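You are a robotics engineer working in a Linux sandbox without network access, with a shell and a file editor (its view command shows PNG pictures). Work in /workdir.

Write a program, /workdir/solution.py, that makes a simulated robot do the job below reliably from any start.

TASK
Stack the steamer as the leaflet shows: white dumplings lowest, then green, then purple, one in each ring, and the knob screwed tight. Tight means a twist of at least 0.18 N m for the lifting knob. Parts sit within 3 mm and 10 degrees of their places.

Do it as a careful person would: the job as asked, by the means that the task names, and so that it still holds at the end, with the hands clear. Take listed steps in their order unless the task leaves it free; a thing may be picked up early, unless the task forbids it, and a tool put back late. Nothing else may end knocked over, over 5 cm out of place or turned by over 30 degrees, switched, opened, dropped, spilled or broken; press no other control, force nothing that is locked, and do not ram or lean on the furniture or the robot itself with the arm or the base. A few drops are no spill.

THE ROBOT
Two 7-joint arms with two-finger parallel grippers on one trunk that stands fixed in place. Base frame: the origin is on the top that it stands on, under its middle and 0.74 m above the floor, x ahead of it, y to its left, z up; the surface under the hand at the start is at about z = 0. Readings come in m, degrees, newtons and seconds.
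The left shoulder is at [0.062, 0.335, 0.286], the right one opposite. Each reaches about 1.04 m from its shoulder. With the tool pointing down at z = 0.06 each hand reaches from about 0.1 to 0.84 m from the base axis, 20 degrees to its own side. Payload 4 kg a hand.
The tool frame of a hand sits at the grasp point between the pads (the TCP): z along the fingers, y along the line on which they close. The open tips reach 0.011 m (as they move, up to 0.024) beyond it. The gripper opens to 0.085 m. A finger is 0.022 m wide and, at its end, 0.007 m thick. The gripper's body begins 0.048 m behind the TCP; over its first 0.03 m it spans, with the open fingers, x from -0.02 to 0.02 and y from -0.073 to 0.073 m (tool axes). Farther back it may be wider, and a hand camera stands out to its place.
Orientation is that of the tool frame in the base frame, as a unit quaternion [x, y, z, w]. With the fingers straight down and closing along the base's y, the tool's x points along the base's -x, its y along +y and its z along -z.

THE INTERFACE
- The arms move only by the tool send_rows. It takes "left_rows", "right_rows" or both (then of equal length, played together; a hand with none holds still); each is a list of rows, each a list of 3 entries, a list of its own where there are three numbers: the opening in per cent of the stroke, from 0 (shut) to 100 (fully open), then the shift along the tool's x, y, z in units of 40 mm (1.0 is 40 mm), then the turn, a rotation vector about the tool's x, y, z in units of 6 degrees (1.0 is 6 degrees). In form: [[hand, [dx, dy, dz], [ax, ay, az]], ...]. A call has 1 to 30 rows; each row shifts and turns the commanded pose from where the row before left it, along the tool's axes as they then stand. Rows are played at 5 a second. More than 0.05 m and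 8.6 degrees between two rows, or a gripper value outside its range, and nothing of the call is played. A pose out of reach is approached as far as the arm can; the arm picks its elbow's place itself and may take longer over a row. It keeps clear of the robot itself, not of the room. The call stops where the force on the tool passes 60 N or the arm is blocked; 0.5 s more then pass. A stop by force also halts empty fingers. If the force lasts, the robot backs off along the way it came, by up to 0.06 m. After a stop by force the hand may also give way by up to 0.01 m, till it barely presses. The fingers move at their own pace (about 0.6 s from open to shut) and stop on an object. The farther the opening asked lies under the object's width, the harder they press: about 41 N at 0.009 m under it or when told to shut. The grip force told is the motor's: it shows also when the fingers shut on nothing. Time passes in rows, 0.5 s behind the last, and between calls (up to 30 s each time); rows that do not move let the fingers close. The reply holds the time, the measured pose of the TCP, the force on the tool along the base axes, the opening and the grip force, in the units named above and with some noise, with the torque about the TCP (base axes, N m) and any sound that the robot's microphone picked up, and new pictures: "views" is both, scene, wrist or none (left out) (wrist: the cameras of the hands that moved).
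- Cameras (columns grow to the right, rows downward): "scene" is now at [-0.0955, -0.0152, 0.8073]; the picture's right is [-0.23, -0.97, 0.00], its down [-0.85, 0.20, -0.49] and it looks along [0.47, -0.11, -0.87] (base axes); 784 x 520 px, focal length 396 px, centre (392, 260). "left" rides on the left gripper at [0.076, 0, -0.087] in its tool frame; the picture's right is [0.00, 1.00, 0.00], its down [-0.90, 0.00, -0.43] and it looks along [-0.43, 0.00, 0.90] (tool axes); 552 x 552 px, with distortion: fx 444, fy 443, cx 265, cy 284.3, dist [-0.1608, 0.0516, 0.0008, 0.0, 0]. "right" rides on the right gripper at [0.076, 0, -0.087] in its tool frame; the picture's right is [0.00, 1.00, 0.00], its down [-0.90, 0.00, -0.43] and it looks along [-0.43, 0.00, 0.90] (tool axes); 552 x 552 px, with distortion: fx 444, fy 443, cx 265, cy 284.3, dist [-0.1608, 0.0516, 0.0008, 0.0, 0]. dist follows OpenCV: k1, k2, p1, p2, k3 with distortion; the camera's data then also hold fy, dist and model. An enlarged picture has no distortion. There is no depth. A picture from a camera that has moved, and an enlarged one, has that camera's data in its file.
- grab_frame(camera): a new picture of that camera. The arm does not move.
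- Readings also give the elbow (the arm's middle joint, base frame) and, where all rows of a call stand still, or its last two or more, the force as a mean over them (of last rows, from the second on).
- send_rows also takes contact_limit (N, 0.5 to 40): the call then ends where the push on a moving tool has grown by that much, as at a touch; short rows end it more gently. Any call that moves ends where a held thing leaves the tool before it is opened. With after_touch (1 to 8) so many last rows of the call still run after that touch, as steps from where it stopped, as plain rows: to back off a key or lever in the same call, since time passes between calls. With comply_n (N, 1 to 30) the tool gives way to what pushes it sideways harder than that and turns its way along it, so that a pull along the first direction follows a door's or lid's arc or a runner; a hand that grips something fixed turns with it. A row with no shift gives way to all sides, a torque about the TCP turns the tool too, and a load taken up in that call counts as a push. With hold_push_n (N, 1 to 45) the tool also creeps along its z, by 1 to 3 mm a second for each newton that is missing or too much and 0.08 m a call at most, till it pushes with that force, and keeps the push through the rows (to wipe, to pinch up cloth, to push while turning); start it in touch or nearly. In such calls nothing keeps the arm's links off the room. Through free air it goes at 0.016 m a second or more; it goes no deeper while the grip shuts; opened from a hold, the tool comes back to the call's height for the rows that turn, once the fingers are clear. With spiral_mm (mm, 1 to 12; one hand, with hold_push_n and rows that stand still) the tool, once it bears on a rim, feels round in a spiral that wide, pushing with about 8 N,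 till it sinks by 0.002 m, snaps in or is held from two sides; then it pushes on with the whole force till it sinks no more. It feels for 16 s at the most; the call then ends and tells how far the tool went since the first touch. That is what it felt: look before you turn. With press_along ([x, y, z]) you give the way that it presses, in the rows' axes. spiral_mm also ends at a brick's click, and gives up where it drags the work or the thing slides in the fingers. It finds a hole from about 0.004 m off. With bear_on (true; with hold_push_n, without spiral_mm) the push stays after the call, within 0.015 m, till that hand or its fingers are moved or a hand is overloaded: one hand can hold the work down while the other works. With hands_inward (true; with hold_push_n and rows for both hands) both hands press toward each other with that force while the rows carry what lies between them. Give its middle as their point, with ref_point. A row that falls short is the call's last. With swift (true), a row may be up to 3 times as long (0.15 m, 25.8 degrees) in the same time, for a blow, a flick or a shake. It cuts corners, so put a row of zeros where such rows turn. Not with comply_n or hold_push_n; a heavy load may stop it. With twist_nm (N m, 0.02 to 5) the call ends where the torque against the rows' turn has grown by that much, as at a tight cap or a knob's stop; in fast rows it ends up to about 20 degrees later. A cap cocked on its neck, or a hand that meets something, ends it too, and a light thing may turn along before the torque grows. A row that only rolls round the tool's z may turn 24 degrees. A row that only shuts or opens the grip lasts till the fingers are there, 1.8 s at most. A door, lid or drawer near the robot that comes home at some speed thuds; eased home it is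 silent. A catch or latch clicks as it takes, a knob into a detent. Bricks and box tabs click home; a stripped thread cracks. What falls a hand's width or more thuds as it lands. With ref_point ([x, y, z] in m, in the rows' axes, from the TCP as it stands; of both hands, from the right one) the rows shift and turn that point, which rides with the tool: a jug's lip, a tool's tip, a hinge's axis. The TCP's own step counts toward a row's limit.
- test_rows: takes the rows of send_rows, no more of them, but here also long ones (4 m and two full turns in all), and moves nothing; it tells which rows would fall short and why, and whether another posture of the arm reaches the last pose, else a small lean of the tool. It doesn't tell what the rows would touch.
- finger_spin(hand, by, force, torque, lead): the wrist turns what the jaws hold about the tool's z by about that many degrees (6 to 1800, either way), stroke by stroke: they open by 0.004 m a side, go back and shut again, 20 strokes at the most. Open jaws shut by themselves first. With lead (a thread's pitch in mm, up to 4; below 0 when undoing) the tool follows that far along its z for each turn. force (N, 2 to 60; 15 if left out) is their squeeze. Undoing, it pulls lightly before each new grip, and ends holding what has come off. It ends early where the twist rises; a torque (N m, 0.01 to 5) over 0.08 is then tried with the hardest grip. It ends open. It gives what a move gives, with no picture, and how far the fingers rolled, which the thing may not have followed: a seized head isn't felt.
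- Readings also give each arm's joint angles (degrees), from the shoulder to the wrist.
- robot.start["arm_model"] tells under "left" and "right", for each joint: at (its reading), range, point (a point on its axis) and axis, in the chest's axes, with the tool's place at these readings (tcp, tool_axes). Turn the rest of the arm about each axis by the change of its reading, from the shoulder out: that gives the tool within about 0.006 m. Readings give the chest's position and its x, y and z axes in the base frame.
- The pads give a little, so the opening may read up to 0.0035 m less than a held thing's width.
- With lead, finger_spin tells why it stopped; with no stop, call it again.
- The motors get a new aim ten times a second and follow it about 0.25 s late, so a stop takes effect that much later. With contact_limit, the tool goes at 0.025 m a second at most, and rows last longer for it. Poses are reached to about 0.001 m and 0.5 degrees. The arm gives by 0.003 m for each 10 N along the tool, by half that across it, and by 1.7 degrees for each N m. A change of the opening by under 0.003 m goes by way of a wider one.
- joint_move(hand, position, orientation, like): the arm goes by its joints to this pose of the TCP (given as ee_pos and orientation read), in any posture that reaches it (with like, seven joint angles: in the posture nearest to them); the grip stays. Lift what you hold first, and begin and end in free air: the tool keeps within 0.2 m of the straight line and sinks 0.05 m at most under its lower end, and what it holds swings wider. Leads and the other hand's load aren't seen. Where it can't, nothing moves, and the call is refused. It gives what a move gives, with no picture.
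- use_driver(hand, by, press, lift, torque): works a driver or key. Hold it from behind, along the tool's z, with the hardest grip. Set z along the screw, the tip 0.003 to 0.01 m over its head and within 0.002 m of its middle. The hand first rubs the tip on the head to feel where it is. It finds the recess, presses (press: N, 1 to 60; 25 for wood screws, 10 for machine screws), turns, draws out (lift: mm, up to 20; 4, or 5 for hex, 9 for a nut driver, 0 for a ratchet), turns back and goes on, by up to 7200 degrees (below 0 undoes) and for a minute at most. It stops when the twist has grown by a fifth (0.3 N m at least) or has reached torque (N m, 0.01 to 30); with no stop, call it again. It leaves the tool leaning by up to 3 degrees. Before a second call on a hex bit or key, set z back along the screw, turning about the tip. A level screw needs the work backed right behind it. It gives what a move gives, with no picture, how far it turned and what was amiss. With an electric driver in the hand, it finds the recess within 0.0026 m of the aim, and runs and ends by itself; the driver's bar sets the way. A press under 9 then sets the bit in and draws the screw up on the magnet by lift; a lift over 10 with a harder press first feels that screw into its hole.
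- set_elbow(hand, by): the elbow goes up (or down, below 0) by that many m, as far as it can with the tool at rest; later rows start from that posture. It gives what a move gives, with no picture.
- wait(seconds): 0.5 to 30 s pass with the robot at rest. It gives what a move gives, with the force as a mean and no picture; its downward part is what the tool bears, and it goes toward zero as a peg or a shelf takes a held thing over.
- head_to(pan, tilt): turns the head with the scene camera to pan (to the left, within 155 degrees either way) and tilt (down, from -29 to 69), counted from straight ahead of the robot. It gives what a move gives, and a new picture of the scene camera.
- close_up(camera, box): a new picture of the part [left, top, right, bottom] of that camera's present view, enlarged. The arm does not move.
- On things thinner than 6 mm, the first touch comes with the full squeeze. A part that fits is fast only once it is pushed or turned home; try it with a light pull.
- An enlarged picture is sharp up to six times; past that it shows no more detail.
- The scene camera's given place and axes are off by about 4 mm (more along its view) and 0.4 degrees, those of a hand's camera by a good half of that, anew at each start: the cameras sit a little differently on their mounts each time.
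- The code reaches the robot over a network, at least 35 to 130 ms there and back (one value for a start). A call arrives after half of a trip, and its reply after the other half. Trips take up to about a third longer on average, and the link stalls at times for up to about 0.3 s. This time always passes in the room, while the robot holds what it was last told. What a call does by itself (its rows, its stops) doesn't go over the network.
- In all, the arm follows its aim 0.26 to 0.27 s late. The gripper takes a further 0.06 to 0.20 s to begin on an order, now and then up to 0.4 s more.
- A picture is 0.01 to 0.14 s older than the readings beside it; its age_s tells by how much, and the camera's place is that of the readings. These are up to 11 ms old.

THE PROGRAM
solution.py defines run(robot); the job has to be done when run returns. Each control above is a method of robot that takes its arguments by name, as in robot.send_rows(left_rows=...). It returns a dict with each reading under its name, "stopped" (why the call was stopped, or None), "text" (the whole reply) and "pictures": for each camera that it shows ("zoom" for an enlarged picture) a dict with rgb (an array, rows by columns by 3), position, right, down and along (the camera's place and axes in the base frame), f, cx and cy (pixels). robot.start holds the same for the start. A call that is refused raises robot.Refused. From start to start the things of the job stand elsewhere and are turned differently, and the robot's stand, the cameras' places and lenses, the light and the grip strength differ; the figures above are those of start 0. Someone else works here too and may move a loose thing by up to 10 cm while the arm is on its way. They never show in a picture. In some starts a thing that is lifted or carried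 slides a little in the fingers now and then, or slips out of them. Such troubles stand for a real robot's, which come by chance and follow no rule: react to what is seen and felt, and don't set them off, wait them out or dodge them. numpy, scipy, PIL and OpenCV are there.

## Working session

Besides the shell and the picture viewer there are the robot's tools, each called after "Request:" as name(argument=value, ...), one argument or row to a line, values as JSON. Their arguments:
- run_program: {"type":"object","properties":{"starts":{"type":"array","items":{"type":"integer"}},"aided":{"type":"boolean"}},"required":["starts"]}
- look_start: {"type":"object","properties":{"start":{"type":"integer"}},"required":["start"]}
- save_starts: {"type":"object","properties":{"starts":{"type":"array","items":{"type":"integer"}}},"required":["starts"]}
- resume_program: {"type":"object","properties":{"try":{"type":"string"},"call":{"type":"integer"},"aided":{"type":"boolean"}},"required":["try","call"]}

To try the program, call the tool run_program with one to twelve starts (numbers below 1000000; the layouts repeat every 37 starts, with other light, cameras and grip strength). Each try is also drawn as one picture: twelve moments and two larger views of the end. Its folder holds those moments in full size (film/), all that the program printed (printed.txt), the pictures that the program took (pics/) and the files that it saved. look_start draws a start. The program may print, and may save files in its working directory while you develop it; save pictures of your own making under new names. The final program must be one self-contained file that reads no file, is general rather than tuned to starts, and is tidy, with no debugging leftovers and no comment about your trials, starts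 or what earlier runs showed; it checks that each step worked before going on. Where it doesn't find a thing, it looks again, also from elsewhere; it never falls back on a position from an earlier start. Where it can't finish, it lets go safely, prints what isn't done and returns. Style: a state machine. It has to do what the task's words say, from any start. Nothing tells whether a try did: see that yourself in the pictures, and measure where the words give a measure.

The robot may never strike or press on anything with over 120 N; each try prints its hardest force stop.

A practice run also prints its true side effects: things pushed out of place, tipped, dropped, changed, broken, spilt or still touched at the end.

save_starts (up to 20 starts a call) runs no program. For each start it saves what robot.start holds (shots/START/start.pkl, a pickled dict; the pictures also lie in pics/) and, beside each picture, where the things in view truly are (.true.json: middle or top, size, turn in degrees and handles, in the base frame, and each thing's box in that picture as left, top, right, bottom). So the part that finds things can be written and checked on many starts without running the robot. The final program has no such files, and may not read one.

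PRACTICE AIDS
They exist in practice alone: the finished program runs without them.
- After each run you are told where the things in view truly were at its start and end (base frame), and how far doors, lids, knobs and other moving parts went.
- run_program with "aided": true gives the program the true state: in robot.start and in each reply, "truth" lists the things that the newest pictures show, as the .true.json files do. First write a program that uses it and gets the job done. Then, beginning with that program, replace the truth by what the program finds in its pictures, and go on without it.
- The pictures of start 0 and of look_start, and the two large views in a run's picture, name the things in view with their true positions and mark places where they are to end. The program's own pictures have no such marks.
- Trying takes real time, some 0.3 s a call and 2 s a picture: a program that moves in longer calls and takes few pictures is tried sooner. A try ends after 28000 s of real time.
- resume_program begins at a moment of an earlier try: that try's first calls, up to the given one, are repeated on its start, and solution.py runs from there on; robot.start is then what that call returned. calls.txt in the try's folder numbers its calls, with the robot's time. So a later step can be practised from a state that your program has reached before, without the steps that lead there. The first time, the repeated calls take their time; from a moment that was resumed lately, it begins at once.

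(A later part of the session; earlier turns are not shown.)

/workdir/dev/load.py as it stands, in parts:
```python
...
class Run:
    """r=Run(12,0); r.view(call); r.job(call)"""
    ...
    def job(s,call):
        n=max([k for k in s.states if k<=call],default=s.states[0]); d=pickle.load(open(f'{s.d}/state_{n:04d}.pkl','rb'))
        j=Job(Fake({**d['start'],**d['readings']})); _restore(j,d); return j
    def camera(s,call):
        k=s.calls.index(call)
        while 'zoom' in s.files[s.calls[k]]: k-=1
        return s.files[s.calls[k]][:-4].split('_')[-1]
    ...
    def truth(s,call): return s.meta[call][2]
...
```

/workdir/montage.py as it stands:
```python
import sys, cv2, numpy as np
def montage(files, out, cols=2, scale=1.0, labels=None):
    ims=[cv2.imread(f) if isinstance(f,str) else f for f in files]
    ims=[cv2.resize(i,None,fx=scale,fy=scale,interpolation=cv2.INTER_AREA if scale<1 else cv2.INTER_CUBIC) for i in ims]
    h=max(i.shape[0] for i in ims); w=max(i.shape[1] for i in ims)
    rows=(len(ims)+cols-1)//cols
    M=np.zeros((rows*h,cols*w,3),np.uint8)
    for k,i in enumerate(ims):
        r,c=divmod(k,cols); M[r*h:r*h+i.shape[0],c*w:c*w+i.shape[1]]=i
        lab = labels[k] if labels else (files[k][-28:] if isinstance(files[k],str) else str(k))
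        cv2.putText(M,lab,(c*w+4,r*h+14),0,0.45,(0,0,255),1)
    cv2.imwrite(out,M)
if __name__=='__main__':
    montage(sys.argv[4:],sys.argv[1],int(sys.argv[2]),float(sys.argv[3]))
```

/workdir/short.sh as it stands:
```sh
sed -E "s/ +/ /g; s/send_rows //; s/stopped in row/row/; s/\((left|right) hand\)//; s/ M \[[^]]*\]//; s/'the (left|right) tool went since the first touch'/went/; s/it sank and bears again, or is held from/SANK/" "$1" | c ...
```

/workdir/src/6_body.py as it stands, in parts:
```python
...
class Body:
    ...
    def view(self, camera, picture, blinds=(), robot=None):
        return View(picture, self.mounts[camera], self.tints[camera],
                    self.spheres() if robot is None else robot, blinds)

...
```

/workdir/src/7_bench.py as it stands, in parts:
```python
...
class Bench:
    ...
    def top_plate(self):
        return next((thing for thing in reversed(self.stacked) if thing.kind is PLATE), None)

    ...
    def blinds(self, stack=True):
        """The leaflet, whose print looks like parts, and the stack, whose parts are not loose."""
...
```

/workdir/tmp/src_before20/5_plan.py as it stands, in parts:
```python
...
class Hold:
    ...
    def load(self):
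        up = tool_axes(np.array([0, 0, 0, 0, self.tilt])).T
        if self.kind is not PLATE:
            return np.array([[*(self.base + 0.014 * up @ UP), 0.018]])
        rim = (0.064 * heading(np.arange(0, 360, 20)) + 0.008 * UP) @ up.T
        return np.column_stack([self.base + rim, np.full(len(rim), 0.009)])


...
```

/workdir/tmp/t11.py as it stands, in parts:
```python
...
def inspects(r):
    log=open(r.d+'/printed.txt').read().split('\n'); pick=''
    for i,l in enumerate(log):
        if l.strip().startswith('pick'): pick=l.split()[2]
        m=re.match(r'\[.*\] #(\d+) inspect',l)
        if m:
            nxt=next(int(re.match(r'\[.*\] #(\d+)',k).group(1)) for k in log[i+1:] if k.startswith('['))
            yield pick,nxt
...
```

```bash
cd /workdir && sed -n 400,760p src/8_job.py; cat dev/hooks.py; cat dev/load.py
```

```text
        lift = pose[2] - hold.place(pose)[2]
        extra, stop_short = 0.0, 0.03
        if aside:
            spots = bench.free_spots(kind)
            if not len(spots):
                return None
            ends = np.vstack([hold.poses(spot, AZIMUTHS[::2]) for spot in spots])
            extra = np.repeat(0.4 * np.arange(len(spots)), len(AZIMUTHS[::2]))
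            heights = (0.06, OVER_ROD)
        elif kind in DUMPLINGS:
            sways = np.array([-36, -18, 0, 18, 36])
            rings = bench.free_rings()
            ends = np.vstack([hold.poses(ring, bearing(ring - bench.stand.at) + sways) for ring in rings])
            extra = np.tile(0.01 * np.abs(sways), len(rings))
            heights = (rings[0, 2] + 0.055, OVER_ROD)
        else:
            quarters = np.arange(0, 360, 90)
            azimuths = {PLATE: bench.stand.yaw + hold.turn + quarters, KNOB: AZIMUTHS,
                        SLEEVE: bench.stand.yaw + np.add.outer(quarters, (30, 45, 60)).ravel()}[kind]
            seat = KNOB_LOOSE if kind is KNOB else seat_height(*self.step)
            ends = hold.poses(bench.stand.at + seat * UP, azimuths)
            heights, stop_short = (OVER_ROD,), OVER_ROD - seat

        def then(goals):
            places = shifted(goals, -stop_short * UP)
            parts = bench.obstacles(rod=aside or kind in DUMPLINGS)
            return [Leg(straight(goals, places, 5), kind.width, True, parts=parts),
                    Leg(straight(places, withdrawal(places), 3), kind.gap, True, parts=parts)]

        routes = planner.routes(joints, pose, shifted(ends, stop_short * UP), lift + np.array(heights),
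                                kind.width, then, hold.load(), extra + self.refusals(ends))
        return routes[0] if routes else None

    def refusals(self, poses):
        """The added cost of poses like those that did not work out."""
        return sum((10.0 * ((apart(poses, pose) < 0.03) & (np.abs(wrap(poses[:, 3] - pose[3])) < 20)
                            & (np.abs(poses[:, 4] - pose[4]) < 5)) for pose in self.refused), 0.0)

    def sight(self, thing):
        """Look at a part with the picking hand, and say whether it is there and what is round it."""
        bench = self.bench
        on_stack = apart(thing.at, bench.stand.at) < PLATE.radius
        view = self.body.look(self.hand, bench.blinds(stack=not on_stack))
        if on_stack:
            thing.at, fit, _ = fit_outline(view, thing.kind, thing.at, span=0.005)
            return fit > 0.25
        shown = bench.take_in(view, thing.at, 0.16)
        if thing.kind is not PLATE:
            return thing in shown
        fit = find_plate(view, thing.at, 0.03) or find_plate(view, thing.at, 0.11)
        if fit and bench.room.floor(fit.at) != thing.at[2]:
            fit = find_plate(view, np.array([*fit.at[:2], bench.room.floor(fit.at)]), 0.01)
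        if fit:
            thing.at, thing.yaw = fit.at, thing.yaw + wrap(fit.yaw - thing.yaw, 90)
        return fit is not None

    def still_there(self, thing):
        """Whether a part is seen about where it was thought to be.  One that is not seen is struck off."""
        at, yaw = thing.at, thing.yaw
        if self.sight(thing):
            return apart(thing.at, at) < 0.006 and abs(thing.yaw - yaw) < 6
        self.hint = at
        self.bench.loose = [other for other in self.bench.loose if other is not thing]
        return False

    def approach(self):
        """Bring the open hand over the part."""
        pick, hand = self.pick, self.hand
        self.set_out(hand, pick.from_rest, pick.thing.kind.gap)
        if not hand.in_reach(*pick.route.legs):
            self.refused.append(pick.route.legs[-1][-1])
            return State.CHOOSE
        hand.move(*pick.route.legs[:3])
        return State.GRASP if self.still_there(pick.thing) else State.CHOOSE

    def grasp(self):
        """Look once more from close by, go down round the part and shut the fingers on it."""
        hand, thing = self.hand, self.pick.thing
        kind, (azimuth, tilt) = thing.kind, self.pick.route.legs[-1][-1, 3:]
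        usual = usual_hold(kind, tilt)
        hand.move(shifted(usual.poses(thing.at, azimuth), 0.03 * UP), speed=0.12)
        if not self.still_there(thing):
            return State.CHOOSE
        grip = usual.poses(thing.at, azimuth)
        above = shifted(grip, 0.03 * UP)
        parts = self.bench.obstacles(without=thing)
        way = straight(above, grip, 3)
        if parts.gap(placed_spheres(hand_spheres(kind.gap), way[:, :3], tool_axes(way))[None])[0] < -0.001:
            return State.CHOOSE
        hand.settle(above)
        met = hand.move(grip, speed=0.025, touch=5) and hand.pose[2] - grip[2] > 0.002
        if met or abs(hand.grip(kind.squeeze) - kind.width) > 0.0035:
            hand.grip(kind.gap)
            hand.move(above, speed=0.08)
            self.refused += [grip] if met else []
            thing.misses += 1
            return State.CHOOSE
        position, axes = hand.frame
        self.hold = Hold(kind, (thing.at - position) @ axes * [1, 0, 1], hand.pose[4], hand.pose[3] - thing.yaw)
        self.bench.loose.remove(thing)
        return State.CARRY

    def check_hold(self):
        if self.hand.reading("opening") < self.hold.kind.width - 0.0035:
            raise Slipped

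    def carry(self):
        """Lift the part and take it to just over its place, or to a free spot if there is no way there."""
        hand, pick = self.hand, self.pick
        self.attempt("carry a part to its place", 15)
        route = self.plan_carry(self.planner(hand), hand.joints, hand.pose, self.hold, pick.aside)
        if route is None:
            place = self.hold.place(hand.pose)
            if place[2] < self.bench.floor(place) + 0.003:
                self.refused.append(hand.pose)
                self.goal = hand.pose
                return State.PUT_ASIDE
            if pick.aside:
                raise CannotFinish(f"found no clear way with the {self.hold.kind.name}")
            pick.aside = True
            return State.CARRY
        self.goal = route.legs[3][-1]
        if not hand.in_reach(*route.legs):
            self.refused.append(self.goal)
            return State.CARRY
        hand.move(route.legs[0], speed=0.12)
        self.check_hold()
        hand.move(*route.legs[1:3])
        self.check_hold()
        if pick.aside:
            return State.PUT_ASIDE
        return {PLATE: State.THREAD_ON, SLEEVE: State.THREAD_ON, KNOB: State.SET_KNOB}.get(
            self.hold.kind, State.SET_IN_RING)

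    # -- putting a part in its place

    def let_go(self):
        hand, kind = self.hand, self.hold.kind
        self.hold = None
        hand.grip(kind.gap)
        hand.move(withdrawal(hand.pose), speed=0.12)

    def put_aside(self):
        """Stand the part on the table, to be gripped anew."""
        hand, hold = self.hand, self.hold
        hand.feel_down(self.goal, 3, beyond=0.006)
        place = hold.place(hand.pose)
        self.bench.loose.append(Thing(hold.kind, np.array([*place[:2], self.bench.floor(place)]),
                                      hand.pose[3] - hold.turn))
        self.let_go()
        return State.INSPECT

    def set_in_ring(self):
        """Find the ring once more and stand the dumpling in it."""
        hand, hold, bench = self.hand, self.hold, self.bench
        view, before = self.body.look(hand), bench.top_plate.at
        fit = find_plate(view, before, 0.015, least=14) or find_plate(view, before, 0.11, least=18)
        if fit:
            bench.top_plate_seen(fit)
        if apart(bench.top_plate.at, before) > 0.006:
            return State.CARRY
        ring = min(bench.free_rings(), key=lambda ring: apart(ring, hold.place(self.goal)))
        goal = hold.poses(ring + SETTLING * heading(self.goal[3]), self.goal[3])
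        hand.settle(shifted(goal, 0.02 * UP))
        hand.feel_down(goal, 2.5, beyond=0.002)
        self.let_go()
        return State.INSPECT

    def see_held_plate(self):
        """Correct the hold by the held plate's steam holes."""
        hand, hold = self.hand, self.hold
        view, pose = self.body.look(hand), hand.pose
        leans = [tuple(np.radians(lean) * heading(pose[3] + 90)[:2]) for lean in (0, -6, 6, -12, 12)]
        fit = find_plate(view, hold.place(pose), 0.012, free=True, leans=leans, least=16)
        if fit:
            position, axes = hand.frame
            ahead = np.degrees(np.arcsin(fit.axes[:, 2] @ heading(pose[3])))
            self.hold = Hold(PLATE, (fit.at - position) @ axes, pose[4] + ahead,
                             hold.turn + wrap(pose[3] - fit.yaw - hold.turn, 90))
        return fit is not None

    def thread_on(self):
        """Lower a plate or a sleeve down the rod, feeling round where it meets the rod's end or a ledge."""
        hand, stand = self.hand, self.bench.stand
        azimuth, seat = self.goal[3], seat_height(*self.step)
        if self.hold.kind is PLATE:
            self.see_held_plate()
            azimuth += wrap(stand.yaw + self.hold.turn - azimuth, 90)
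        hold, axis = self.hold, stand.at
        hand.settle(hold.poses(axis + (ROD_TOP + 0.012) * UP, azimuth))
        for number, twist in enumerate((0, 0, 0, 0, 4, -4, 8, -8, 0)):
            goal = hold.poses(axis + seat * UP, azimuth + twist)
            if number:
                hand.move(at_height(goal, hand.pose[2] + 0.001), speed=0.03)
            over = hand.feel_down(goal, 6, beyond=0.008)
            if over is None:
                break
            if over < (0.012 if number else 0.003):
                self.let_go()
                return State.INSPECT
            if seat + over > ROD_SHOULDER - 0.008:
                hand.feel_round(5, 0.003)
                if hold.place(hand.pose)[2] > ROD_TOP - 0.006:
                    break
            axis = hold.place(hand.pose) * [1, 1, 0]
        return self.try_again()

    def try_again(self):
        """Lift the part off the rod and set it down, so that both can be measured anew."""
        hand = self.hand
        hand.move(shifted(hand.pose, (OVER_ROD - self.hold.place(hand.pose)[2]) * UP), speed=0.05)
        self.pick.aside = True
        return State.CARRY

    def set_knob(self):
        """Lower the knob over the rod's end, feeling round for it if need be."""
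        hand = self.hand
        goal = self.hold.poses(self.bench.stand.at + KNOB_LOOSE * UP, self.goal[3])
        hand.settle(shifted(goal, 0.018 * UP), within=0.0004)
        over = hand.feel_down(goal, 3, beyond=0.004)
        if over is not None and over > 0.002:
            hand.feel_round(5, 0.004)
        if over is None or abs(hand.pose[2] - goal[2]) > 0.0035:
            return self.try_again()
        self.let_go()
        return State.INSPECT

    def screw_tight(self):
        """Run the knob down its thread stroke by stroke, tighten it, and see that it sits on the sleeve."""
        stand, seat = self.bench.stand, seat_height(KNOB, 3)
        self.attempt("screw the knob tight", 4)
        grips = usual_hold(KNOB, 0).poses(stand.at + seat * UP, AZIMUTHS)
        hand = self.go_and_look(self.ready_hands(stand.at), shifted(grips, 0.04 * UP))
        if hand is None:
            raise CannotFinish("could not get a hand over the knob")
        if self.knob_height(hand) is None:
            return State.INSPECT
        hand.opening, tight = KNOB.gap, False
        for _ in range(16):
            ahead, back = hand.room_to_roll()
            hand.roll(-np.clip(330 - ahead, 0, max(back - 30, 0)), 24)
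            hand.settle(np.array([*grips[0, :3], hand.pose[3], 0.0]))
            try:
                if abs(hand.grip(KNOB.squeeze) - KNOB.width) > 0.0035:
                    break
                stroke = np.clip(hand.room_to_roll()[0] - 90, 30, 240)
                tight = hand.roll(stroke, 12, hold_push_n=BEAR_DOWN_N, twist_nm=0.15) and self.tighten(hand)
            finally:
                hand.grip(KNOB.gap)
                hand.aim_at(*hand.frame)
            if tight:
                break
        hand.settle(np.array([*grips[0, :3], hand.pose[3], 0.0]))
        height = self.knob_height(hand)
        self.tight = tight and height is not None and height < (seat + KNOB_LOOSE) / 2
        hand.move(withdrawal(hand.pose), speed=0.12)
        return State.INSPECT

    def knob_height(self, hand):
        """The height at which a hand over the rod sees the knob's base, or None if it is not there."""
        middle = self.bench.stand.at + (seat_height(KNOB, 3) + KNOB_LOOSE) / 2 * UP
        base, fit, _ = fit_outline(self.body.look(hand), KNOB, middle, ways=np.array([hand.frame[1][:, 1], UP]))
        return base[2] if fit > SEEN and apart(base, middle) < 0.003 and abs(base[2] - middle[2]) < 0.007 else None

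    def tighten(self, hand):
        """Turn on in small steps.  Returns whether the wrist read the full twist twice running."""
        height, twists = hand.pose[2], [0.0]
        while len(twists) < 14 and hand.pose[2] > height - 0.004:
            hand.roll(4, 2, hold_push_n=BEAR_DOWN_N, bear_on=True)
            twists.append(hand.reading("moment")[2])
            if min(twists[-2:]) >= TIGHT_NM:
                return True
            if len(twists) > 4 and max(twists[-3:]) < 0.07:
                break
        return False

    # -- checking

    def inspect(self):
        """Look down on the stack and list what is truly on its top tier."""
        bench = self.bench
        self.attempt("make out the stack", 12)
        view, hand = self.look_down_on_rod()
        if bench.steps_left() and self.step[0] is PLATE:
            seat = bench.stand.at + seat_height(*self.step) * UP
            fit = find_plate(view, seat, 0.015, free=True, least=50)
            if fit and abs(fit.at[2] - seat[2]) < 0.003 and fit.lean < 4:
                bench.stacked.append(Thing(PLATE, seat, fit.yaw))
        if bench.top_plate is None:
            return State.MEASURE_ROD
        before = bench.top_plate.at
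        fit = find_plate(view, before, 0.015, least=12) or find_plate(view, before, 0.11, least=14)
        if fit is None:
            return State.INSPECT
        bench.top_plate_seen(fit)
        if apart(fit.at, view.position) > 0.02:
            return State.INSPECT
        bench.read_top_tier(view)
        return State.CHOOSE

    def recover(self):
        """After a slip or a stop: go on with what is still held, or else start afresh from the stack."""
        again = self.attempt("go on after a slip or a stop", 8)
        if self.bench is None or self.bench.stand not in self.measured:
            return State.FIND_STAND if self.bench else State.LOOK_ROUND
        if self.hold is not None:
            if abs(self.hand.reading("opening") - self.hold.kind.width) < 0.0035:
                self.refused.append(self.goal)
                return State.CARRY
            self.bench.loose.append(self.pick.thing)
            self.let_go()
        elif self.pick is not None:
            self.refused.append(self.pick.route.legs[-1][-1])
        if again > 1:
            self.park_both()
        return State.INSPECT

    def give_up(self):
        """Set down what is held, and end."""
        print(f"Stopped: {self.reason}.")
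        if self.hold is not None:
            hand, hold, self.hold = self.hand, self.hold, None
            with suppress(Slipped, Hindered, self.body.robot.Refused):
                route = self.plan_carry(self.planner(hand), hand.joints, hand.pose, hold, aside=True)
                if route:
                    hand.move(*route.legs[:3])
                hand.feel_down(shifted(hand.pose, -hold.place(hand.pose)[2] * UP), 3)
            with suppress(Slipped, Hindered, self.body.robot.Refused):
                hand.grip(hold.kind.gap)
                hand.move(withdrawal(hand.pose), speed=0.12)
        return State.FINISH

    def finish(self):
        """Take the hands away and say how far the job got."""
        left = self.bench.steps_left() if self.bench else STEPS
        for hand in self.body.hands if self.bench else ():
            with suppress(Slipped, Hindered, self.body.robot.Refused):
                self.park(hand)
        if left:
            print("Not done: " + ", ".join(kind.name for kind, _ in left) + ".")
        elif not self.tight:
            print("Not done: tightening the knob.")
        else:
            print("The steamer is stacked and its knob is tight.")


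def run(robot):
    Job(robot).run()


# ======== development only
import time as _time, traceback as _tb, pickle as _pk, io as _io, base64 as _b64, zlib as _zl
np.set_printoptions(precision=4,suppress=True,linewidth=200)
_N=[0]; _JOB=[None]; _PICS=[]
def _truth(body,at,n=1):
    T=getattr(body,'truth',None) or []
    T=sorted(T,key=lambda t:np.hypot(t['centre'][0]-at[0],t['centre'][1]-at[1])+abs(t['centre'][2]-at[2])*0.3)
    return [(t['name'][:8],t['centre'],t['yaw'],t['tilt']) for t in T[:n]]
_call=Body.call
def _dcall(self,control,**a):
    _N[0]+=1
    try: r=_call(self,control,**a)
    except Exception as e:
        print('   !',_N[0],control,'raised',repr(e)[:200]); raise
    if r.get('truth'): self.truth=r['truth']
    if r.get('pictures'): _PICS.append((_N[0],next(iter(r['pictures'])),r.get('truth'),self.spheres()))
    h=a.get('hand') or ('left' if 'left_rows' in a else 'right')
    if control in('send_rows','joint_move') and _JOB[0] and _JOB[0].bench:
        hd=self.hands[HANDS.index(h)]; gp=[float(Obstacles(boxes=[b]).gap(hd.spheres()[None])[0]) for b in _JOB[0].bench.room.furniture()]
        if min(gp[:5])<0.012 or min(gp)<0.002: print('   gap',_N[0],h,np.round(gp,3))
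    if 'leant' in r['text']: print('   LEANT',_N[0],[(k,v) for k,v in r.items() if 'leant' in k])
    if control=='test_rows' and 'fall short' in r['text']: print('   T',_N[0],r['text'][:260].replace('\n',' '))
    elif control in('finger_spin',) or r.get('stopped') or 'out of reach' in r['text'] or r.get('sound') or r.get('sounds') or (control=='send_rows' and ('contact_limit' in a or 'twist_nm' in a or 'hold_push_n' in a)):
        print('   c',_N[0],control,h,r.get(h+'_ee_pos'),'F',r.get(h+'_ft_force'),'M',r.get(h+'_moment'),'op',r.get(h+'_opening'),r.get(h+'_finger_force'),(r.get('stopped') or '').replace('the force on the tool changed by as much as was asked','TOUCH')[:70].split(';')[0],{k:v for k,v in r.items() if not k.startswith(('left','right','chest','head','clock','text','pictures','stopped','truth','stops so','hardest press'))}, 'OUT' if 'out of reach' in r['text'] else '')
    return r
Body.call=_dcall
def _wrap_state(name):
    f=getattr(Job,name)
    def g(self):
        _JOB[0]=self
        t=_time.process_time(); n=_N[0]
        try:
            _pk.dump(_dump(self),open(f'state_{n:04d}.pkl','wb')) if name in('choose','screw_tight','set_knob','recover','carry','inspect','search') else None
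        except Exception as e: print('dump failed',repr(e))
        print(f"[{self.body.readings.get('clock',0):6.1f}] #{n} {name}",self.reason if name=='recover' else '')
        r=f(self)
        dt=_time.process_time()-t
        if name=='choose' and r is State.APPROACH:
            p=self.pick; print('    pick',p.hand.name,p.thing.kind.name,p.thing.at,'grip',p.route.legs[-1][-1,3:],'cost %.1f'%p.cost,'rest' if p.from_rest else '','ASIDE' if p.aside else '','cpu %.1f'%dt)
        elif dt>2: print('    cpu %.1f'%dt)
        if name in('find_stand','take_stock','search') and self.bench.stand is not None:
            print('    stand',self.bench.stand.at,round(self.bench.stand.yaw,1),{k.name[:6]:len(self.bench.of_kind(k)) for k in (PLATE,*SMALL)})
        if name=='take_stock':
            r_=self.bench.room; print('    mount',self.body.mounts['scene'],'room',round(r_.back,3),round(r_.left,3),round(r_.right,3),r_.leaflet.centre,len(r_.trays))
        if name=='calibrate': print('    mounts',self.body.mounts['left'],self.body.mounts['right'])
        if name=='measure_rod': print('    stand',self.bench.stand.at,round(self.bench.stand.yaw,1),_truth(self.body,self.bench.stand.at+0.09*UP))
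        if name=='inspect' and self.bench.top_plate:
            b=self.bench; print('    stacked',len(b.stacked),'stand',b.stand.at,round(b.stand.yaw,1),'offs',[round(1000*float(apart(b.rings(),t.at).min()),1) for t in b.top_dumplings()],'loose on it',[(t.kind.name,round(1000*float(apart(b.rings(),t.at).min()),1)) for t in b.loose if apart(t.at,b.stand.at)<0.072])
        return r
    setattr(Job,name,g)
for _s in State: _wrap_state(_s.name.lower())
_sight=Job.sight
def _dsight(self,thing):
    a=thing.at; r=_sight(self,thing); print('    sight',_N[0],r,thing.at,'d',(thing.at-a)[:2]*1000,*_truth(self.body,thing.at+0.015*UP)); return r
Job.sight=_dsight
_shp=Job.see_held_plate
def _dshp(self):
    a=self.hold; r=_shp(self); b=self.hold; print('    held',_N[0],r,(b.base-a.base)*1000,'tilt %.1f turn %.1f'%(b.tilt-a.tilt,b.turn-a.turn)); return r
Job.see_held_plate=_dshp
_fd=Hand.feel_down
def _dfd(self,pose,force,beyond=0.003):
    r=_fd(self,pose,force,beyond); print('    felt',None if r is None else round(r*1000,1),'off',(self.pose-pose)[:2]*1000); return r
Hand.feel_down=_dfd
_kh=Job.knob_height
def _dkh(self,hand):
    r=_kh(self,hand); print('    knob height',_N[0],r); return r
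Job.knob_height=_dkh
_KINDS={k.name:k for k in (STAND,PLATE,*SMALL)}
def _plain(v):
    if isinstance(v,Kind): return ('K',v.name)
    if isinstance(v,(Thing,Box,Room,Hold,Route)): return ('O',type(v).__name__,{k:_plain(x) for k,x in vars(v).items()})
    if isinstance(v,list): return [_plain(x) for x in v]
    return v
def _obj(v):
    if isinstance(v,tuple) and len(v)>1 and isinstance(v[0],str) and v[0]=='K': return _KINDS[v[1]]
    if isinstance(v,tuple) and len(v)>1 and isinstance(v[0],str) and v[0]=='O': return globals()[v[1]](**{k:_obj(x) for k,x in v[2].items()})
    if isinstance(v,list): return [_obj(x) for x in v]
    return v
def _dump(j):
    b=j.bench; p=j.pick
    return dict(bench={k:_plain(v) for k,v in vars(b).items()},mounts=j.body.mounts,tints=j.body.tints,hold=_plain(j.hold),goal=j.goal,hint=j.hint,tight=j.tight,refused=j.refused,
        pick=p and (p.cost,p.hand.name,_plain(p.thing),_plain(p.route),p.from_rest,p.aside),
        hands=[{k:v for k,v in vars(h).items() if k not in('body','arm')} for h in j.body.hands],
        start={k:v for k,v in j.body.robot.start.items() if k in('arm_model','chest position','chest axes')},
        readings={k:v for k,v in j.body.readings.items() if k!='pictures'})
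def _restore(j,d):
    j.bench=Bench(None); vars(j.bench).update({k:_obj(v) for k,v in d['bench'].items()})
    j.body.mounts,j.body.tints,j.hold,j.goal,j.hint,j.refused=d['mounts'],d['tints'],_obj(d['hold']),d['goal'],d['hint'],d['refused']
    for h,v in zip(j.body.hands,d['hands']): vars(h).update(v)
    p=d['pick']
    if p: j.pick=Pick(p[0],j.body.hands[HANDS.index(p[1])],_obj(p[2]),_obj(p[3]),p[4],p[5])
    j.measured={j.bench.stand}; j.tight=d.get('tight',False)
_RESUME=None
def run(robot):
    try:
        if _RESUME:
            d=_pk.loads(_zl.decompress(_b64.b64decode(_RESUME[1])))
            for k,v in d['start'].items(): robot.start.setdefault(k,v)
            for k,v in d['readings'].items(): robot.start.setdefault(k,v)
            _N[0]=_RESUME[2]
            j=_JOB[0]=Job(robot); _restore(j,d); j.run(State[_RESUME[0].upper()])
        else: Job(robot).run()
    except Exception: print(_tb.format_exc())
    _pk.dump(_PICS,open('pics.pkl','wb'))
    j=_JOB[0]; print(' '*2600); print('END stacked',len(j.bench.stacked),'clock',j.body.readings.get('clock'),j.reason)
import glob,json,pickle,time,sys,os
for _f in sorted(glob.glob('/workdir/src/*.py')): exec(compile(open(_f).read(),_f,'exec'))
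np.set_printoptions(precision=4,suppress=True,linewidth=200)
def load(path):
    p=json.load(open(path[:-4]+'.json'))
    p={k:(np.array(v,float) if isinstance(v,list) else v) for k,v in p.items()}
    p['rgb']=cv2.imread(path)[...,::-1].copy(); return p
def draw(view,pts,im=None,col=(0,255,255),k=1):
    if im is None: im=cv2.resize(view.picture['rgb'][...,::-1].copy(),None,fx=k,fy=k,interpolation=cv2.INTER_CUBIC)
    for u,v in (view.project(np.asarray(pts)).reshape(-1,2)+0.5)*k-0.5: cv2.circle(im,(int(round(u)),int(round(v))),1,col,-1)
    return im
sys.path.insert(0,'/workdir')
from montage import montage
_h=open('/workdir/dev/hooks.py').read(); exec(_h[_h.index('_KINDS='):_h.index('_RESUME=None')])
class Fake:
    class Refused(Exception): pass
    def __init__(s,st): s.start=st
class Run:
    """r=Run(12,0); r.view(call); r.job(call)"""
    def __init__(s,n,start):
        s.d=f'/workdir/runs/{n:03d}_start{start}'
        calls=[l.split() for l in open(s.d+'/calls.txt') if l[0].isdigit()]
        s.calls=[int(c[0]) for c in calls if c[-1] in('grab_frame','close_up','head_to')]
        files=sorted(f for f in glob.glob(s.d+'/pics/*.png') if '/000_' not in f)
        s.calls=s.calls[-len(files):] if files else []
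        s.files=dict(zip(s.calls,files)); s.states=sorted(int(f[-8:-4]) for f in glob.glob(s.d+'/state_*.pkl'))
        s.meta={p[0]:p for p in pickle.load(open(s.d+'/pics.pkl','rb'))} if os.path.exists(s.d+'/pics.pkl') else {}
    def job(s,call):
        n=max([k for k in s.states if k<=call],default=s.states[0]); d=pickle.load(open(f'{s.d}/state_{n:04d}.pkl','rb'))
        j=Job(Fake({**d['start'],**d['readings']})); _restore(j,d); return j
    def camera(s,call):
        k=s.calls.index(call)
        while 'zoom' in s.files[s.calls[k]]: k-=1
        return s.files[s.calls[k]][:-4].split('_')[-1]
    def view(s,call,blinds=False):
        j=s.job(call); c=s.camera(call); pic=load(s.files[call])
        if call in s.meta: rb=s.meta[call][3]
        else: rb=()
        if c!='scene' and len(rb):
            nh=len(hand_spheres(0.05)); k=len(TRUNK)+11+(0 if c=='left' else nh+14+11); H=rb[k:k+nh,:3]
            z=(H[-10]-H[-1]); z/=np.linalg.norm(z); tcp=H[-10]+0.112*z; x=H[-7]-tcp+0.098*z; x/=np.linalg.norm(x)
            pic['position']=tcp+np.column_stack([x,np.cross(z,x),z])@CAMERA_PLACE
        return View(pic,j.body.mounts[c],j.body.tints[c],rb,j.bench.blinds() if blinds else ())
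    def truth(s,call): return s.meta[call][2]
    def show(s,calls,cols=4,scale=0.7,out='tmp/m1.png'): montage([s.files[c] for c in calls],out,cols,scale,[str(c) for c in calls])
```

```bash
cd /workdir && cat tmp/t11.py tmp/t15.py; ls runs; sh short.sh runs/025_start2/printed.txt 200 | sed -n 1,90p
```

```text
exec(open('dev/load.py').read())
import re
def inspects(r):
    log=open(r.d+'/printed.txt').read().split('\n'); pick=''
    for i,l in enumerate(log):
        if l.strip().startswith('pick'): pick=l.split()[2]
        m=re.match(r'\[.*\] #(\d+) inspect',l)
        if m:
            nxt=next(int(re.match(r'\[.*\] #(\d+)',k).group(1)) for k in log[i+1:] if k.startswith('['))
            yield pick,nxt
if __name__=='__main__':
  for run,s in eval(sys.argv[1]):
    r=Run(run,s); out=[]
    for pick,nxt in inspects(r):
        if nxt not in r.files or nxt not in r.states: continue
        j=r.job(nxt); b=j.bench; T=[t for t in r.truth(nxt) if 'stand' in t['name']]
        if not T: continue
        cam=r.camera(nxt); h=j.body.hands[HANDS.index(cam)]
        e=(b.stand.at[:2]-T[0]['centre'][:2])*1000; az=h.pose[3]; a=heading(az)[:2]
        out.append('%d%s%d:%.1f,%.1f'%(nxt,cam[0],az,e@a,e@[-a[1],a[0]]))
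    print(run,s,*out); print('   ',j.body.mounts['left']*1000,j.body.mounts['right']*1000)
exec(open('dev/load.py').read())
ims=[];lab=[]
for run,s,c,x,y in eval(sys.argv[1]):
    r=Run(run,s); v=r.view(c,True); p=v.project(np.array([x,y,0.015])); h=int(0.05*v.scale_at(np.array([x,y,0.015])))
    im=v.picture['rgb'][...,::-1].copy(); im[v.clear<0.5]=im[v.clear<0.5]*0.7+np.array([0,0,60])
    im=cv2.getRectSubPix(im,(2*h,2*h),(float(p[0]),float(p[1]))); ims.append(cv2.resize(im,(240,240),interpolation=cv2.INTER_CUBIC)); lab.append(f'{run}/{s}/{c}')
montage(ims,'tmp/m1.png',6,1.0,lab)
002_start0
003_start0
004_start12
005_start12
006_start12
007_start12
008_start7
009_start10
009_start12
009_start14
010_start0
011_start0
012_start0
012_start12
013_start0
014_start0
014_start12
014_start3
014_start5
015_start12
016_start12
017_start12
018_start12
019_start12
020_start0
020_start12
020_start3
020_start5
020_start7
020_start9
021_start1
021_start10
021_start11
021_start13
021_start2
021_start4
021_start6
021_start8
022_start11
023_start11
024_start11
025_start1
025_start14
025_start15
025_start16
025_start17
025_start18
025_start19
025_start2
[ 0.0] #0 look_round 
[ 19.1] #10 find_stand 
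 stand [ 0.3042 -0.0489 0. ] 0.0 {'plate': 3, 'white ': 0, 'green ': 0, 'purple': 0, 'sleeve': 0, 'knob': 0}
[ 22.6] #18 calibrate 
 mounts [-0.001 -0.001 0.0006 -0.0003 0.0001 0.0001] [0. 0. 0. 0. 0. 0.]
[ 35.3] #28 measure_rod 
 stand [ 0.2965 -0.0505 0. ] 2.2 [('steamer ', [0.296, -0.05, 0.093], -178.0, 0)]
[ 40.2] #34 take_stock 
 cpu 2.5
 stand [ 0.2965 -0.0505 0. ] 2.2 {'plate': 3, 'white ': 4, 'green ': 3, 'purple': 4, 'sleeve': 3, 'knob': 1}
 mount [-0.0011 0.0011 0.0012 -0.0088 0.0003 -0.0051] room 0.751 0.546 -0.648 [ 0.6017 -0.0139 0.1369] 2
[ 40.2] #34 choose 
 pick left plate [0.4159 0.146 0.004 ] grip [-91.9726 50. ] cost 8.2 rest cpu 0.9
[ 40.2] #34 approach 
 sight 41 True [0.4155 0.1455 0.004 ] d [-0.3272 -0.5583] ('steaming', [0.416, 0.146, 0.013], -35.0, 0)
[ 59.0] #41 grasp 
 sight 43 True [0.4157 0.1454 0.004 ] d [ 0.1616 -0.0859] ('steaming', [0.416, 0.146, 0.013], -35.0, 0)
 gap 45 left [ 0.268 0.778 0.098 -0.011 0.02 0.075 0.122]
 c 45 left [0.4163, 0.1542, 0.0322] F [0.1, 0.3, -0.3] op 0.031 0.1 {} 
 gap 46 left [ 0.269 0.777 0.098 -0.011 0.02 0.076 0.123]
[ 65.1] #46 carry 
[ 70.0] #49 thread_on 
 held 50 True [0.1471 0.6021 0.0633] tilt 0.2 turn 0.1
 c 53 left [0.303, -0.0463, 0.079] F [-1.4, 1.1, 0.2] op 0.0222 36.8 {} 
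 c 54 left [0.303, -0.0462, 0.0617] F [-2.5, 0.1, -0.3] op 0.0222 36.9 {} 
 c 55 left [0.303, -0.0462, 0.0559] F [-1.5, -0.2, 1.1] op 0.0222 36.5 row 8 : TOUCH {} 
 felt -0.1 off [-1.1962 -0.3433]
[ 84.7] #57 inspect 
 stacked 1 stand [ 0.2958 -0.0498 0. ] 2.2 offs [] loose on it []
[ 86.7] #60 choose 
[ 86.7] #60 calibrate 
 mounts [-0.001 -0.001 0.0006 -0.0003 0.0001 0.0001] [ 0. 0.0001 0.0029 -0.0009 -0.0004 0.001 ]
[ 120.2] #77 inspect 
 stacked 1 stand [ 0.2957 -0.0507 0. ] 2.2 offs [] loose on it []
[ 122.5] #80 choose 
 pick left white dumpling [ 0.1447 -0.2968 0. ] grip [ 15. -25.] cost 3.5 rest cpu 3.7
[ 122.5] #80 approach 
 sight 86 True [ 0.1421 -0.2982 0. ] d [-2.5877 -1.4057] ('white du', [0.144, -0.297, 0.015], -98.0, 0)
[ 140.4] #86 grasp 
 sight 88 True [ 0.1432 -0.2981 0. ] d [1.0457 0.0749] ('white du', [0.144, -0.297, 0.015], -98.0, 0)
 c 90 left [0.1483, -0.2969, 0.0309] F [-0.2, 0.0, -0.4] op 0.0544 0.0 {} 
[ 146.8] #91 carry 
[ 153.4] #94 set_in_ring 
 c 98 left [0.3466, -0.0488, 0.0659] F [1.2, 0.0, -0.4] op 0.0391 14.2 {} 
 c 99 left [0.3468, -0.0495, 0.061] F [0.5, 0.6, 1.4] op 0.0391 14.2 row 7 : TOUCH {} 
 felt 0.2 off [-0.1878 -0.3328]
[ 161.3] #101 inspect 
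 stacked 1 stand [ 0.2959 -0.0501 0. ] 1.9 offs [] loose on it []
[ 174.6] #108 choose 
 pick right white dumpling [ 0.5688 -0.4192 0. ] grip [ 75. -16.] cost 1.3 cpu 4.1
[ 174.6] #108 approach 
 sight 111 True [ 0.5658 -0.4198 0. ] d [-3.0377 -0.565 ] ('white du', [0.566, -0.42, 0.015], 49.0, 0)
[ 184.4] #111 grasp 
 sight 113 True [ 0.5659 -0.4202 0. ] d [ 0.0915 -0.3761] ('white du', [0.566, -0.42, 0.015], 49.0, 0)
 c 117 right [0.5666, -0.4173, 0.0311] F [0.0, 0.3, -0.1] op 0.0541 0.1 {} 
[ 192.0] #118 carry 
[ 198.8] #121 set_in_ring 
 c 127 right [0.3437, -0.049, 0.0782] F [0.2, -0.2, 0.3] op 0.0389 15.2 row 3 : TOUCH {} 
 felt 16.9 off [-1.2061 -0.3152]
[ 206.1] #129 inspect 
 stacked 1 stand [ 0.2959 -0.05 0. ] 2.0 offs [] loose on it []
[ 208.6] #132 choose 
 pick right white dumpling [0.0886 0.012 0. ] grip [ 15. -35.] cost 6.4 cpu 4.1
[ 208.6] #132 approach 
 sight 135 True [0.087 0.0126 0. ] d [-1.5812 0.5597] ('white du', [0.088, 0.012, 0.015], 85.0, 0)
[ 216.7] #135 grasp 
 sight 137 True [0.0866 0.0124 0. ] d [-0.407 -0.2409] ('white du', [0.088, 0.012, 0.015], 85.0, 0)
 c 139 right [0.0938, 0.013, 0.0311] F [0.9, 0.1, 0.5] op 0.0546 0.0 {} 
[ 223.6] #140 carry 
[ 230.1] #143 set_in_ring 
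 c 147 right [0.3007, -0.1012, 0.0656] F [0.8, -0.5, -0.2] op 0.0387 14.8 {} 
 c 148 right [0.3011, -0.1008, 0.0615] F [0.3, 0.5, 0.6] op 0.0387 14.6 row 6 : TOUCH {} 
 felt 0.4 off [-0.1487 0.6245]
[ 237.6] #150 inspect 
 stacked 2 stand [ 0.2955 -0.0507 0. ] 2.0 offs [0.1] loose on it []
[ 250.7] #157 choose 
 pick right white dumpling [ 0.1298 -0.425 0. ] grip [-30. -35.] cost 6.3 rest cpu 0.9
[ 250.7] #157 approach 
 sight 164 True [ 0.1306 -0.4212 0. ] d [0.8633 3.8313] ('white du', [0.132, -0.422, 0.015], -83.0, 0)
[ 263.5] #164 grasp 
 sight 166 True [ 0.1326 -0.4225 0. ] d [ 1.9985 -1.318 ] ('white du', [0.132, -0.422, 0.015], -83.0, 0)
 c 168 right [0.1385, -0.4264, 0.0308] F [0.0, 0.3, 0.5] op 0.0536 0.1 {} 
[ 269.6] #169 carry 
[ 277.0] #172 set_in_ring 
 c 178 right [0.3501, -0.0486, 0.0786] F [1.8, -0.2, -0.2] op 0.0381 11.4 row 3 : TOUCH {} 
 felt 17.8 off [ 0.849 -0.2554]
[ 284.9] #180 inspect 
 stacked 2 stand [ 0.2958 -0.0503 0. ] 1.8 offs [1.6] loose on it []
[ 288.0] #183 choose 
[ 288.0] #183 search 
```

```bash
cd /workdir && cat > tmp/t21.py <<'EOF'
exec(open('tmp/t11.py').read().split("if __name__")[0])
# dataset of inspect views
out=[]
for d in sorted(glob.glob('runs/02[015]_start*')):
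    run,s=int(d[5:8]),int(d.split('start')[1])
    try: r=Run(run,s)
    except Exception as e: print(d,e); continue
    n=0
    try: L=list(inspects(r))
    except Exception as e: print(d,'x',repr(e)); continue
    for pick,nxt in L:
        if nxt not in r.files or nxt not in r.states or nxt not in r.meta: continue
        try: j=r.job(nxt)
        except Exception as e: print(d,nxt,repr(e)); break
        b=j.bench
        if b.top_plate is None: continue
        v=r.view(nxt); v.blinds=b.blinds(stack=False)
        out.append(dict(id=(run,s,nxt),pic=v.picture,mount=j.body.mounts[r.camera(nxt)],tint=v.tint,robot=v.robot,plate=(b.top_plate.at,b.top_plate.yaw),stand=b.stand.at,tiers=b.tiers,truth=r.truth(nxt),pick=pick)); n+=1
    print(d,n)
pickle.dump(out,open('tmp/inspects.pkl','wb'))
print(len(out))
EOF
python tmp/t21.py; python - <<'EOF'
import pickle
D=pickle.load(open('/workdir/tmp/inspects.pkl','rb'))
print(D[-1]['truth'])
EOF
```

```text
runs/020_start0 6
runs/020_start12 21
runs/020_start3 7
runs/020_start5 6
runs/020_start7 18
runs/020_start9 20
runs/021_start1 1
runs/021_start10 20
runs/021_start11 23
runs/021_start13 18
runs/021_start2 3
runs/021_start4 20
runs/021_start6 18
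runs/021_start8 17
runs/025_start1 23
runs/025_start14 19
runs/025_start15 22
runs/025_start16 21
runs/025_start17 24
runs/025_start18 23
runs/025_start19 21
runs/025_start2 7
358
[{'name': 'steamer stand', 'centre': [0.296, -0.05, 0.093], 'size': [0.148, 0.148, 0.186], 'yaw': -178.0, 'tilt': 0, 'foot_top_z': [0.0, 0.186]}, {'name': 'steaming plate', 'centre': [0.416, 0.312, 0.013], 'size': [0.144, 0.144, 0.017], 'yaw': -70.0, 'tilt': 0, 'foot_top_z': [0.004, 0.021]}, {'name': 'white dumpling', 'centre': [0.299, -0.096, 0.046], 'size': [0.04, 0.04, 0.03], 'yaw': 19.0, 'tilt': 0, 'foot_top_z': [0.031, 0.061]}, {'name': 'white dumpling', 'centre': [0.344, -0.048, 0.046], 'size': [0.04, 0.04, 0.03], 'yaw': -108.0, 'tilt': 0, 'foot_top_z': [0.031, 0.061]}, {'name': 'white dumpling', 'centre': [0.294, -0.003, 0.046], 'size': [0.04, 0.04, 0.03], 'yaw': -80.0, 'tilt': 0, 'foot_top_z': [0.031, 0.061]}, {'name': 'white dumpling', 'centre': [0.316, -0.048, 0.06], 'size': [0.04, 0.04, 0.03], 'yaw': -80.0, 'tilt': 60, 'foot_top_z': [0.03, 0.09]}, {'name': 'spacer sleeve', 'centre': [0.088, 0.091, 0.016], 'size': [0.022, 0.022, 0.031], 'yaw': 120.0, 'tilt': 0, 'foot_top_z': [0.0, 0.031]}, {'name': 'steaming plate', 'centre': [0.295, -0.05, 0.037], 'size': [0.144, 0.144, 0.017], 'yaw': -88.0, 'tilt': 0, 'foot_top_z': [0.028, 0.045]}, {'name': 'green dumpling', 'centre': [0.222, -0.462, 0.015], 'size': [0.04, 0.04, 0.03], 'yaw': 28.0, 'tilt': 0, 'foot_top_z': [0.0, 0.03]}, {'name': 'green dumpling', 'centre': [0.31, -0.448, 0.015], 'size': [0.04, 0.04, 0.03], 'yaw': -152.0, 'tilt': 0, 'foot_top_z': [0.0, 0.03]}, {'name': 'green dumpling', 'centre': [0.437, -0.462, 0.015], 'size': [0.04, 0.04, 0.03], 'yaw': -112.0, 'tilt': 0, 'foot_top_z': [0.0, 0.03]}, {'name': 'green dumpling', 'centre':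 [0.209, -0.318, 0.019], 'size': [0.04, 0.04, 0.03], 'yaw': 128.0, 'tilt': 0, 'foot_top_z': [0.004, 0.034]}, {'name': 'spacer sleeve', 'centre': [0.147, -0.051, 0.016], 'size': [0.022, 0.022, 0.031], 'yaw': -95.0, 'tilt': 0, 'foot_top_z': [0.0, 0.031]}, {'name': 'steaming plate', 'centre': [0.25, 0.312, 0.013], 'size': [0.144, 0.144, 0.017], 'yaw': -90.0, 'tilt': 0, 'foot_top_z': [0.004, 0.021]}, {'name': 'purple dumpling', 'centre': [0.454, -0.101, 0.015], 'size': [0.04, 0.04, 0.03], 'yaw': -39.0, 'tilt': 0, 'foot_top_z': [0.0, 0.03]}, {'name': 'purple dumpling', 'centre': [0.134, -0.213, 0.015], 'size': [0.04, 0.04, 0.03], 'yaw': 34.0, 'tilt': 0, 'foot_top_z': [0.0, 0.03]}]
```

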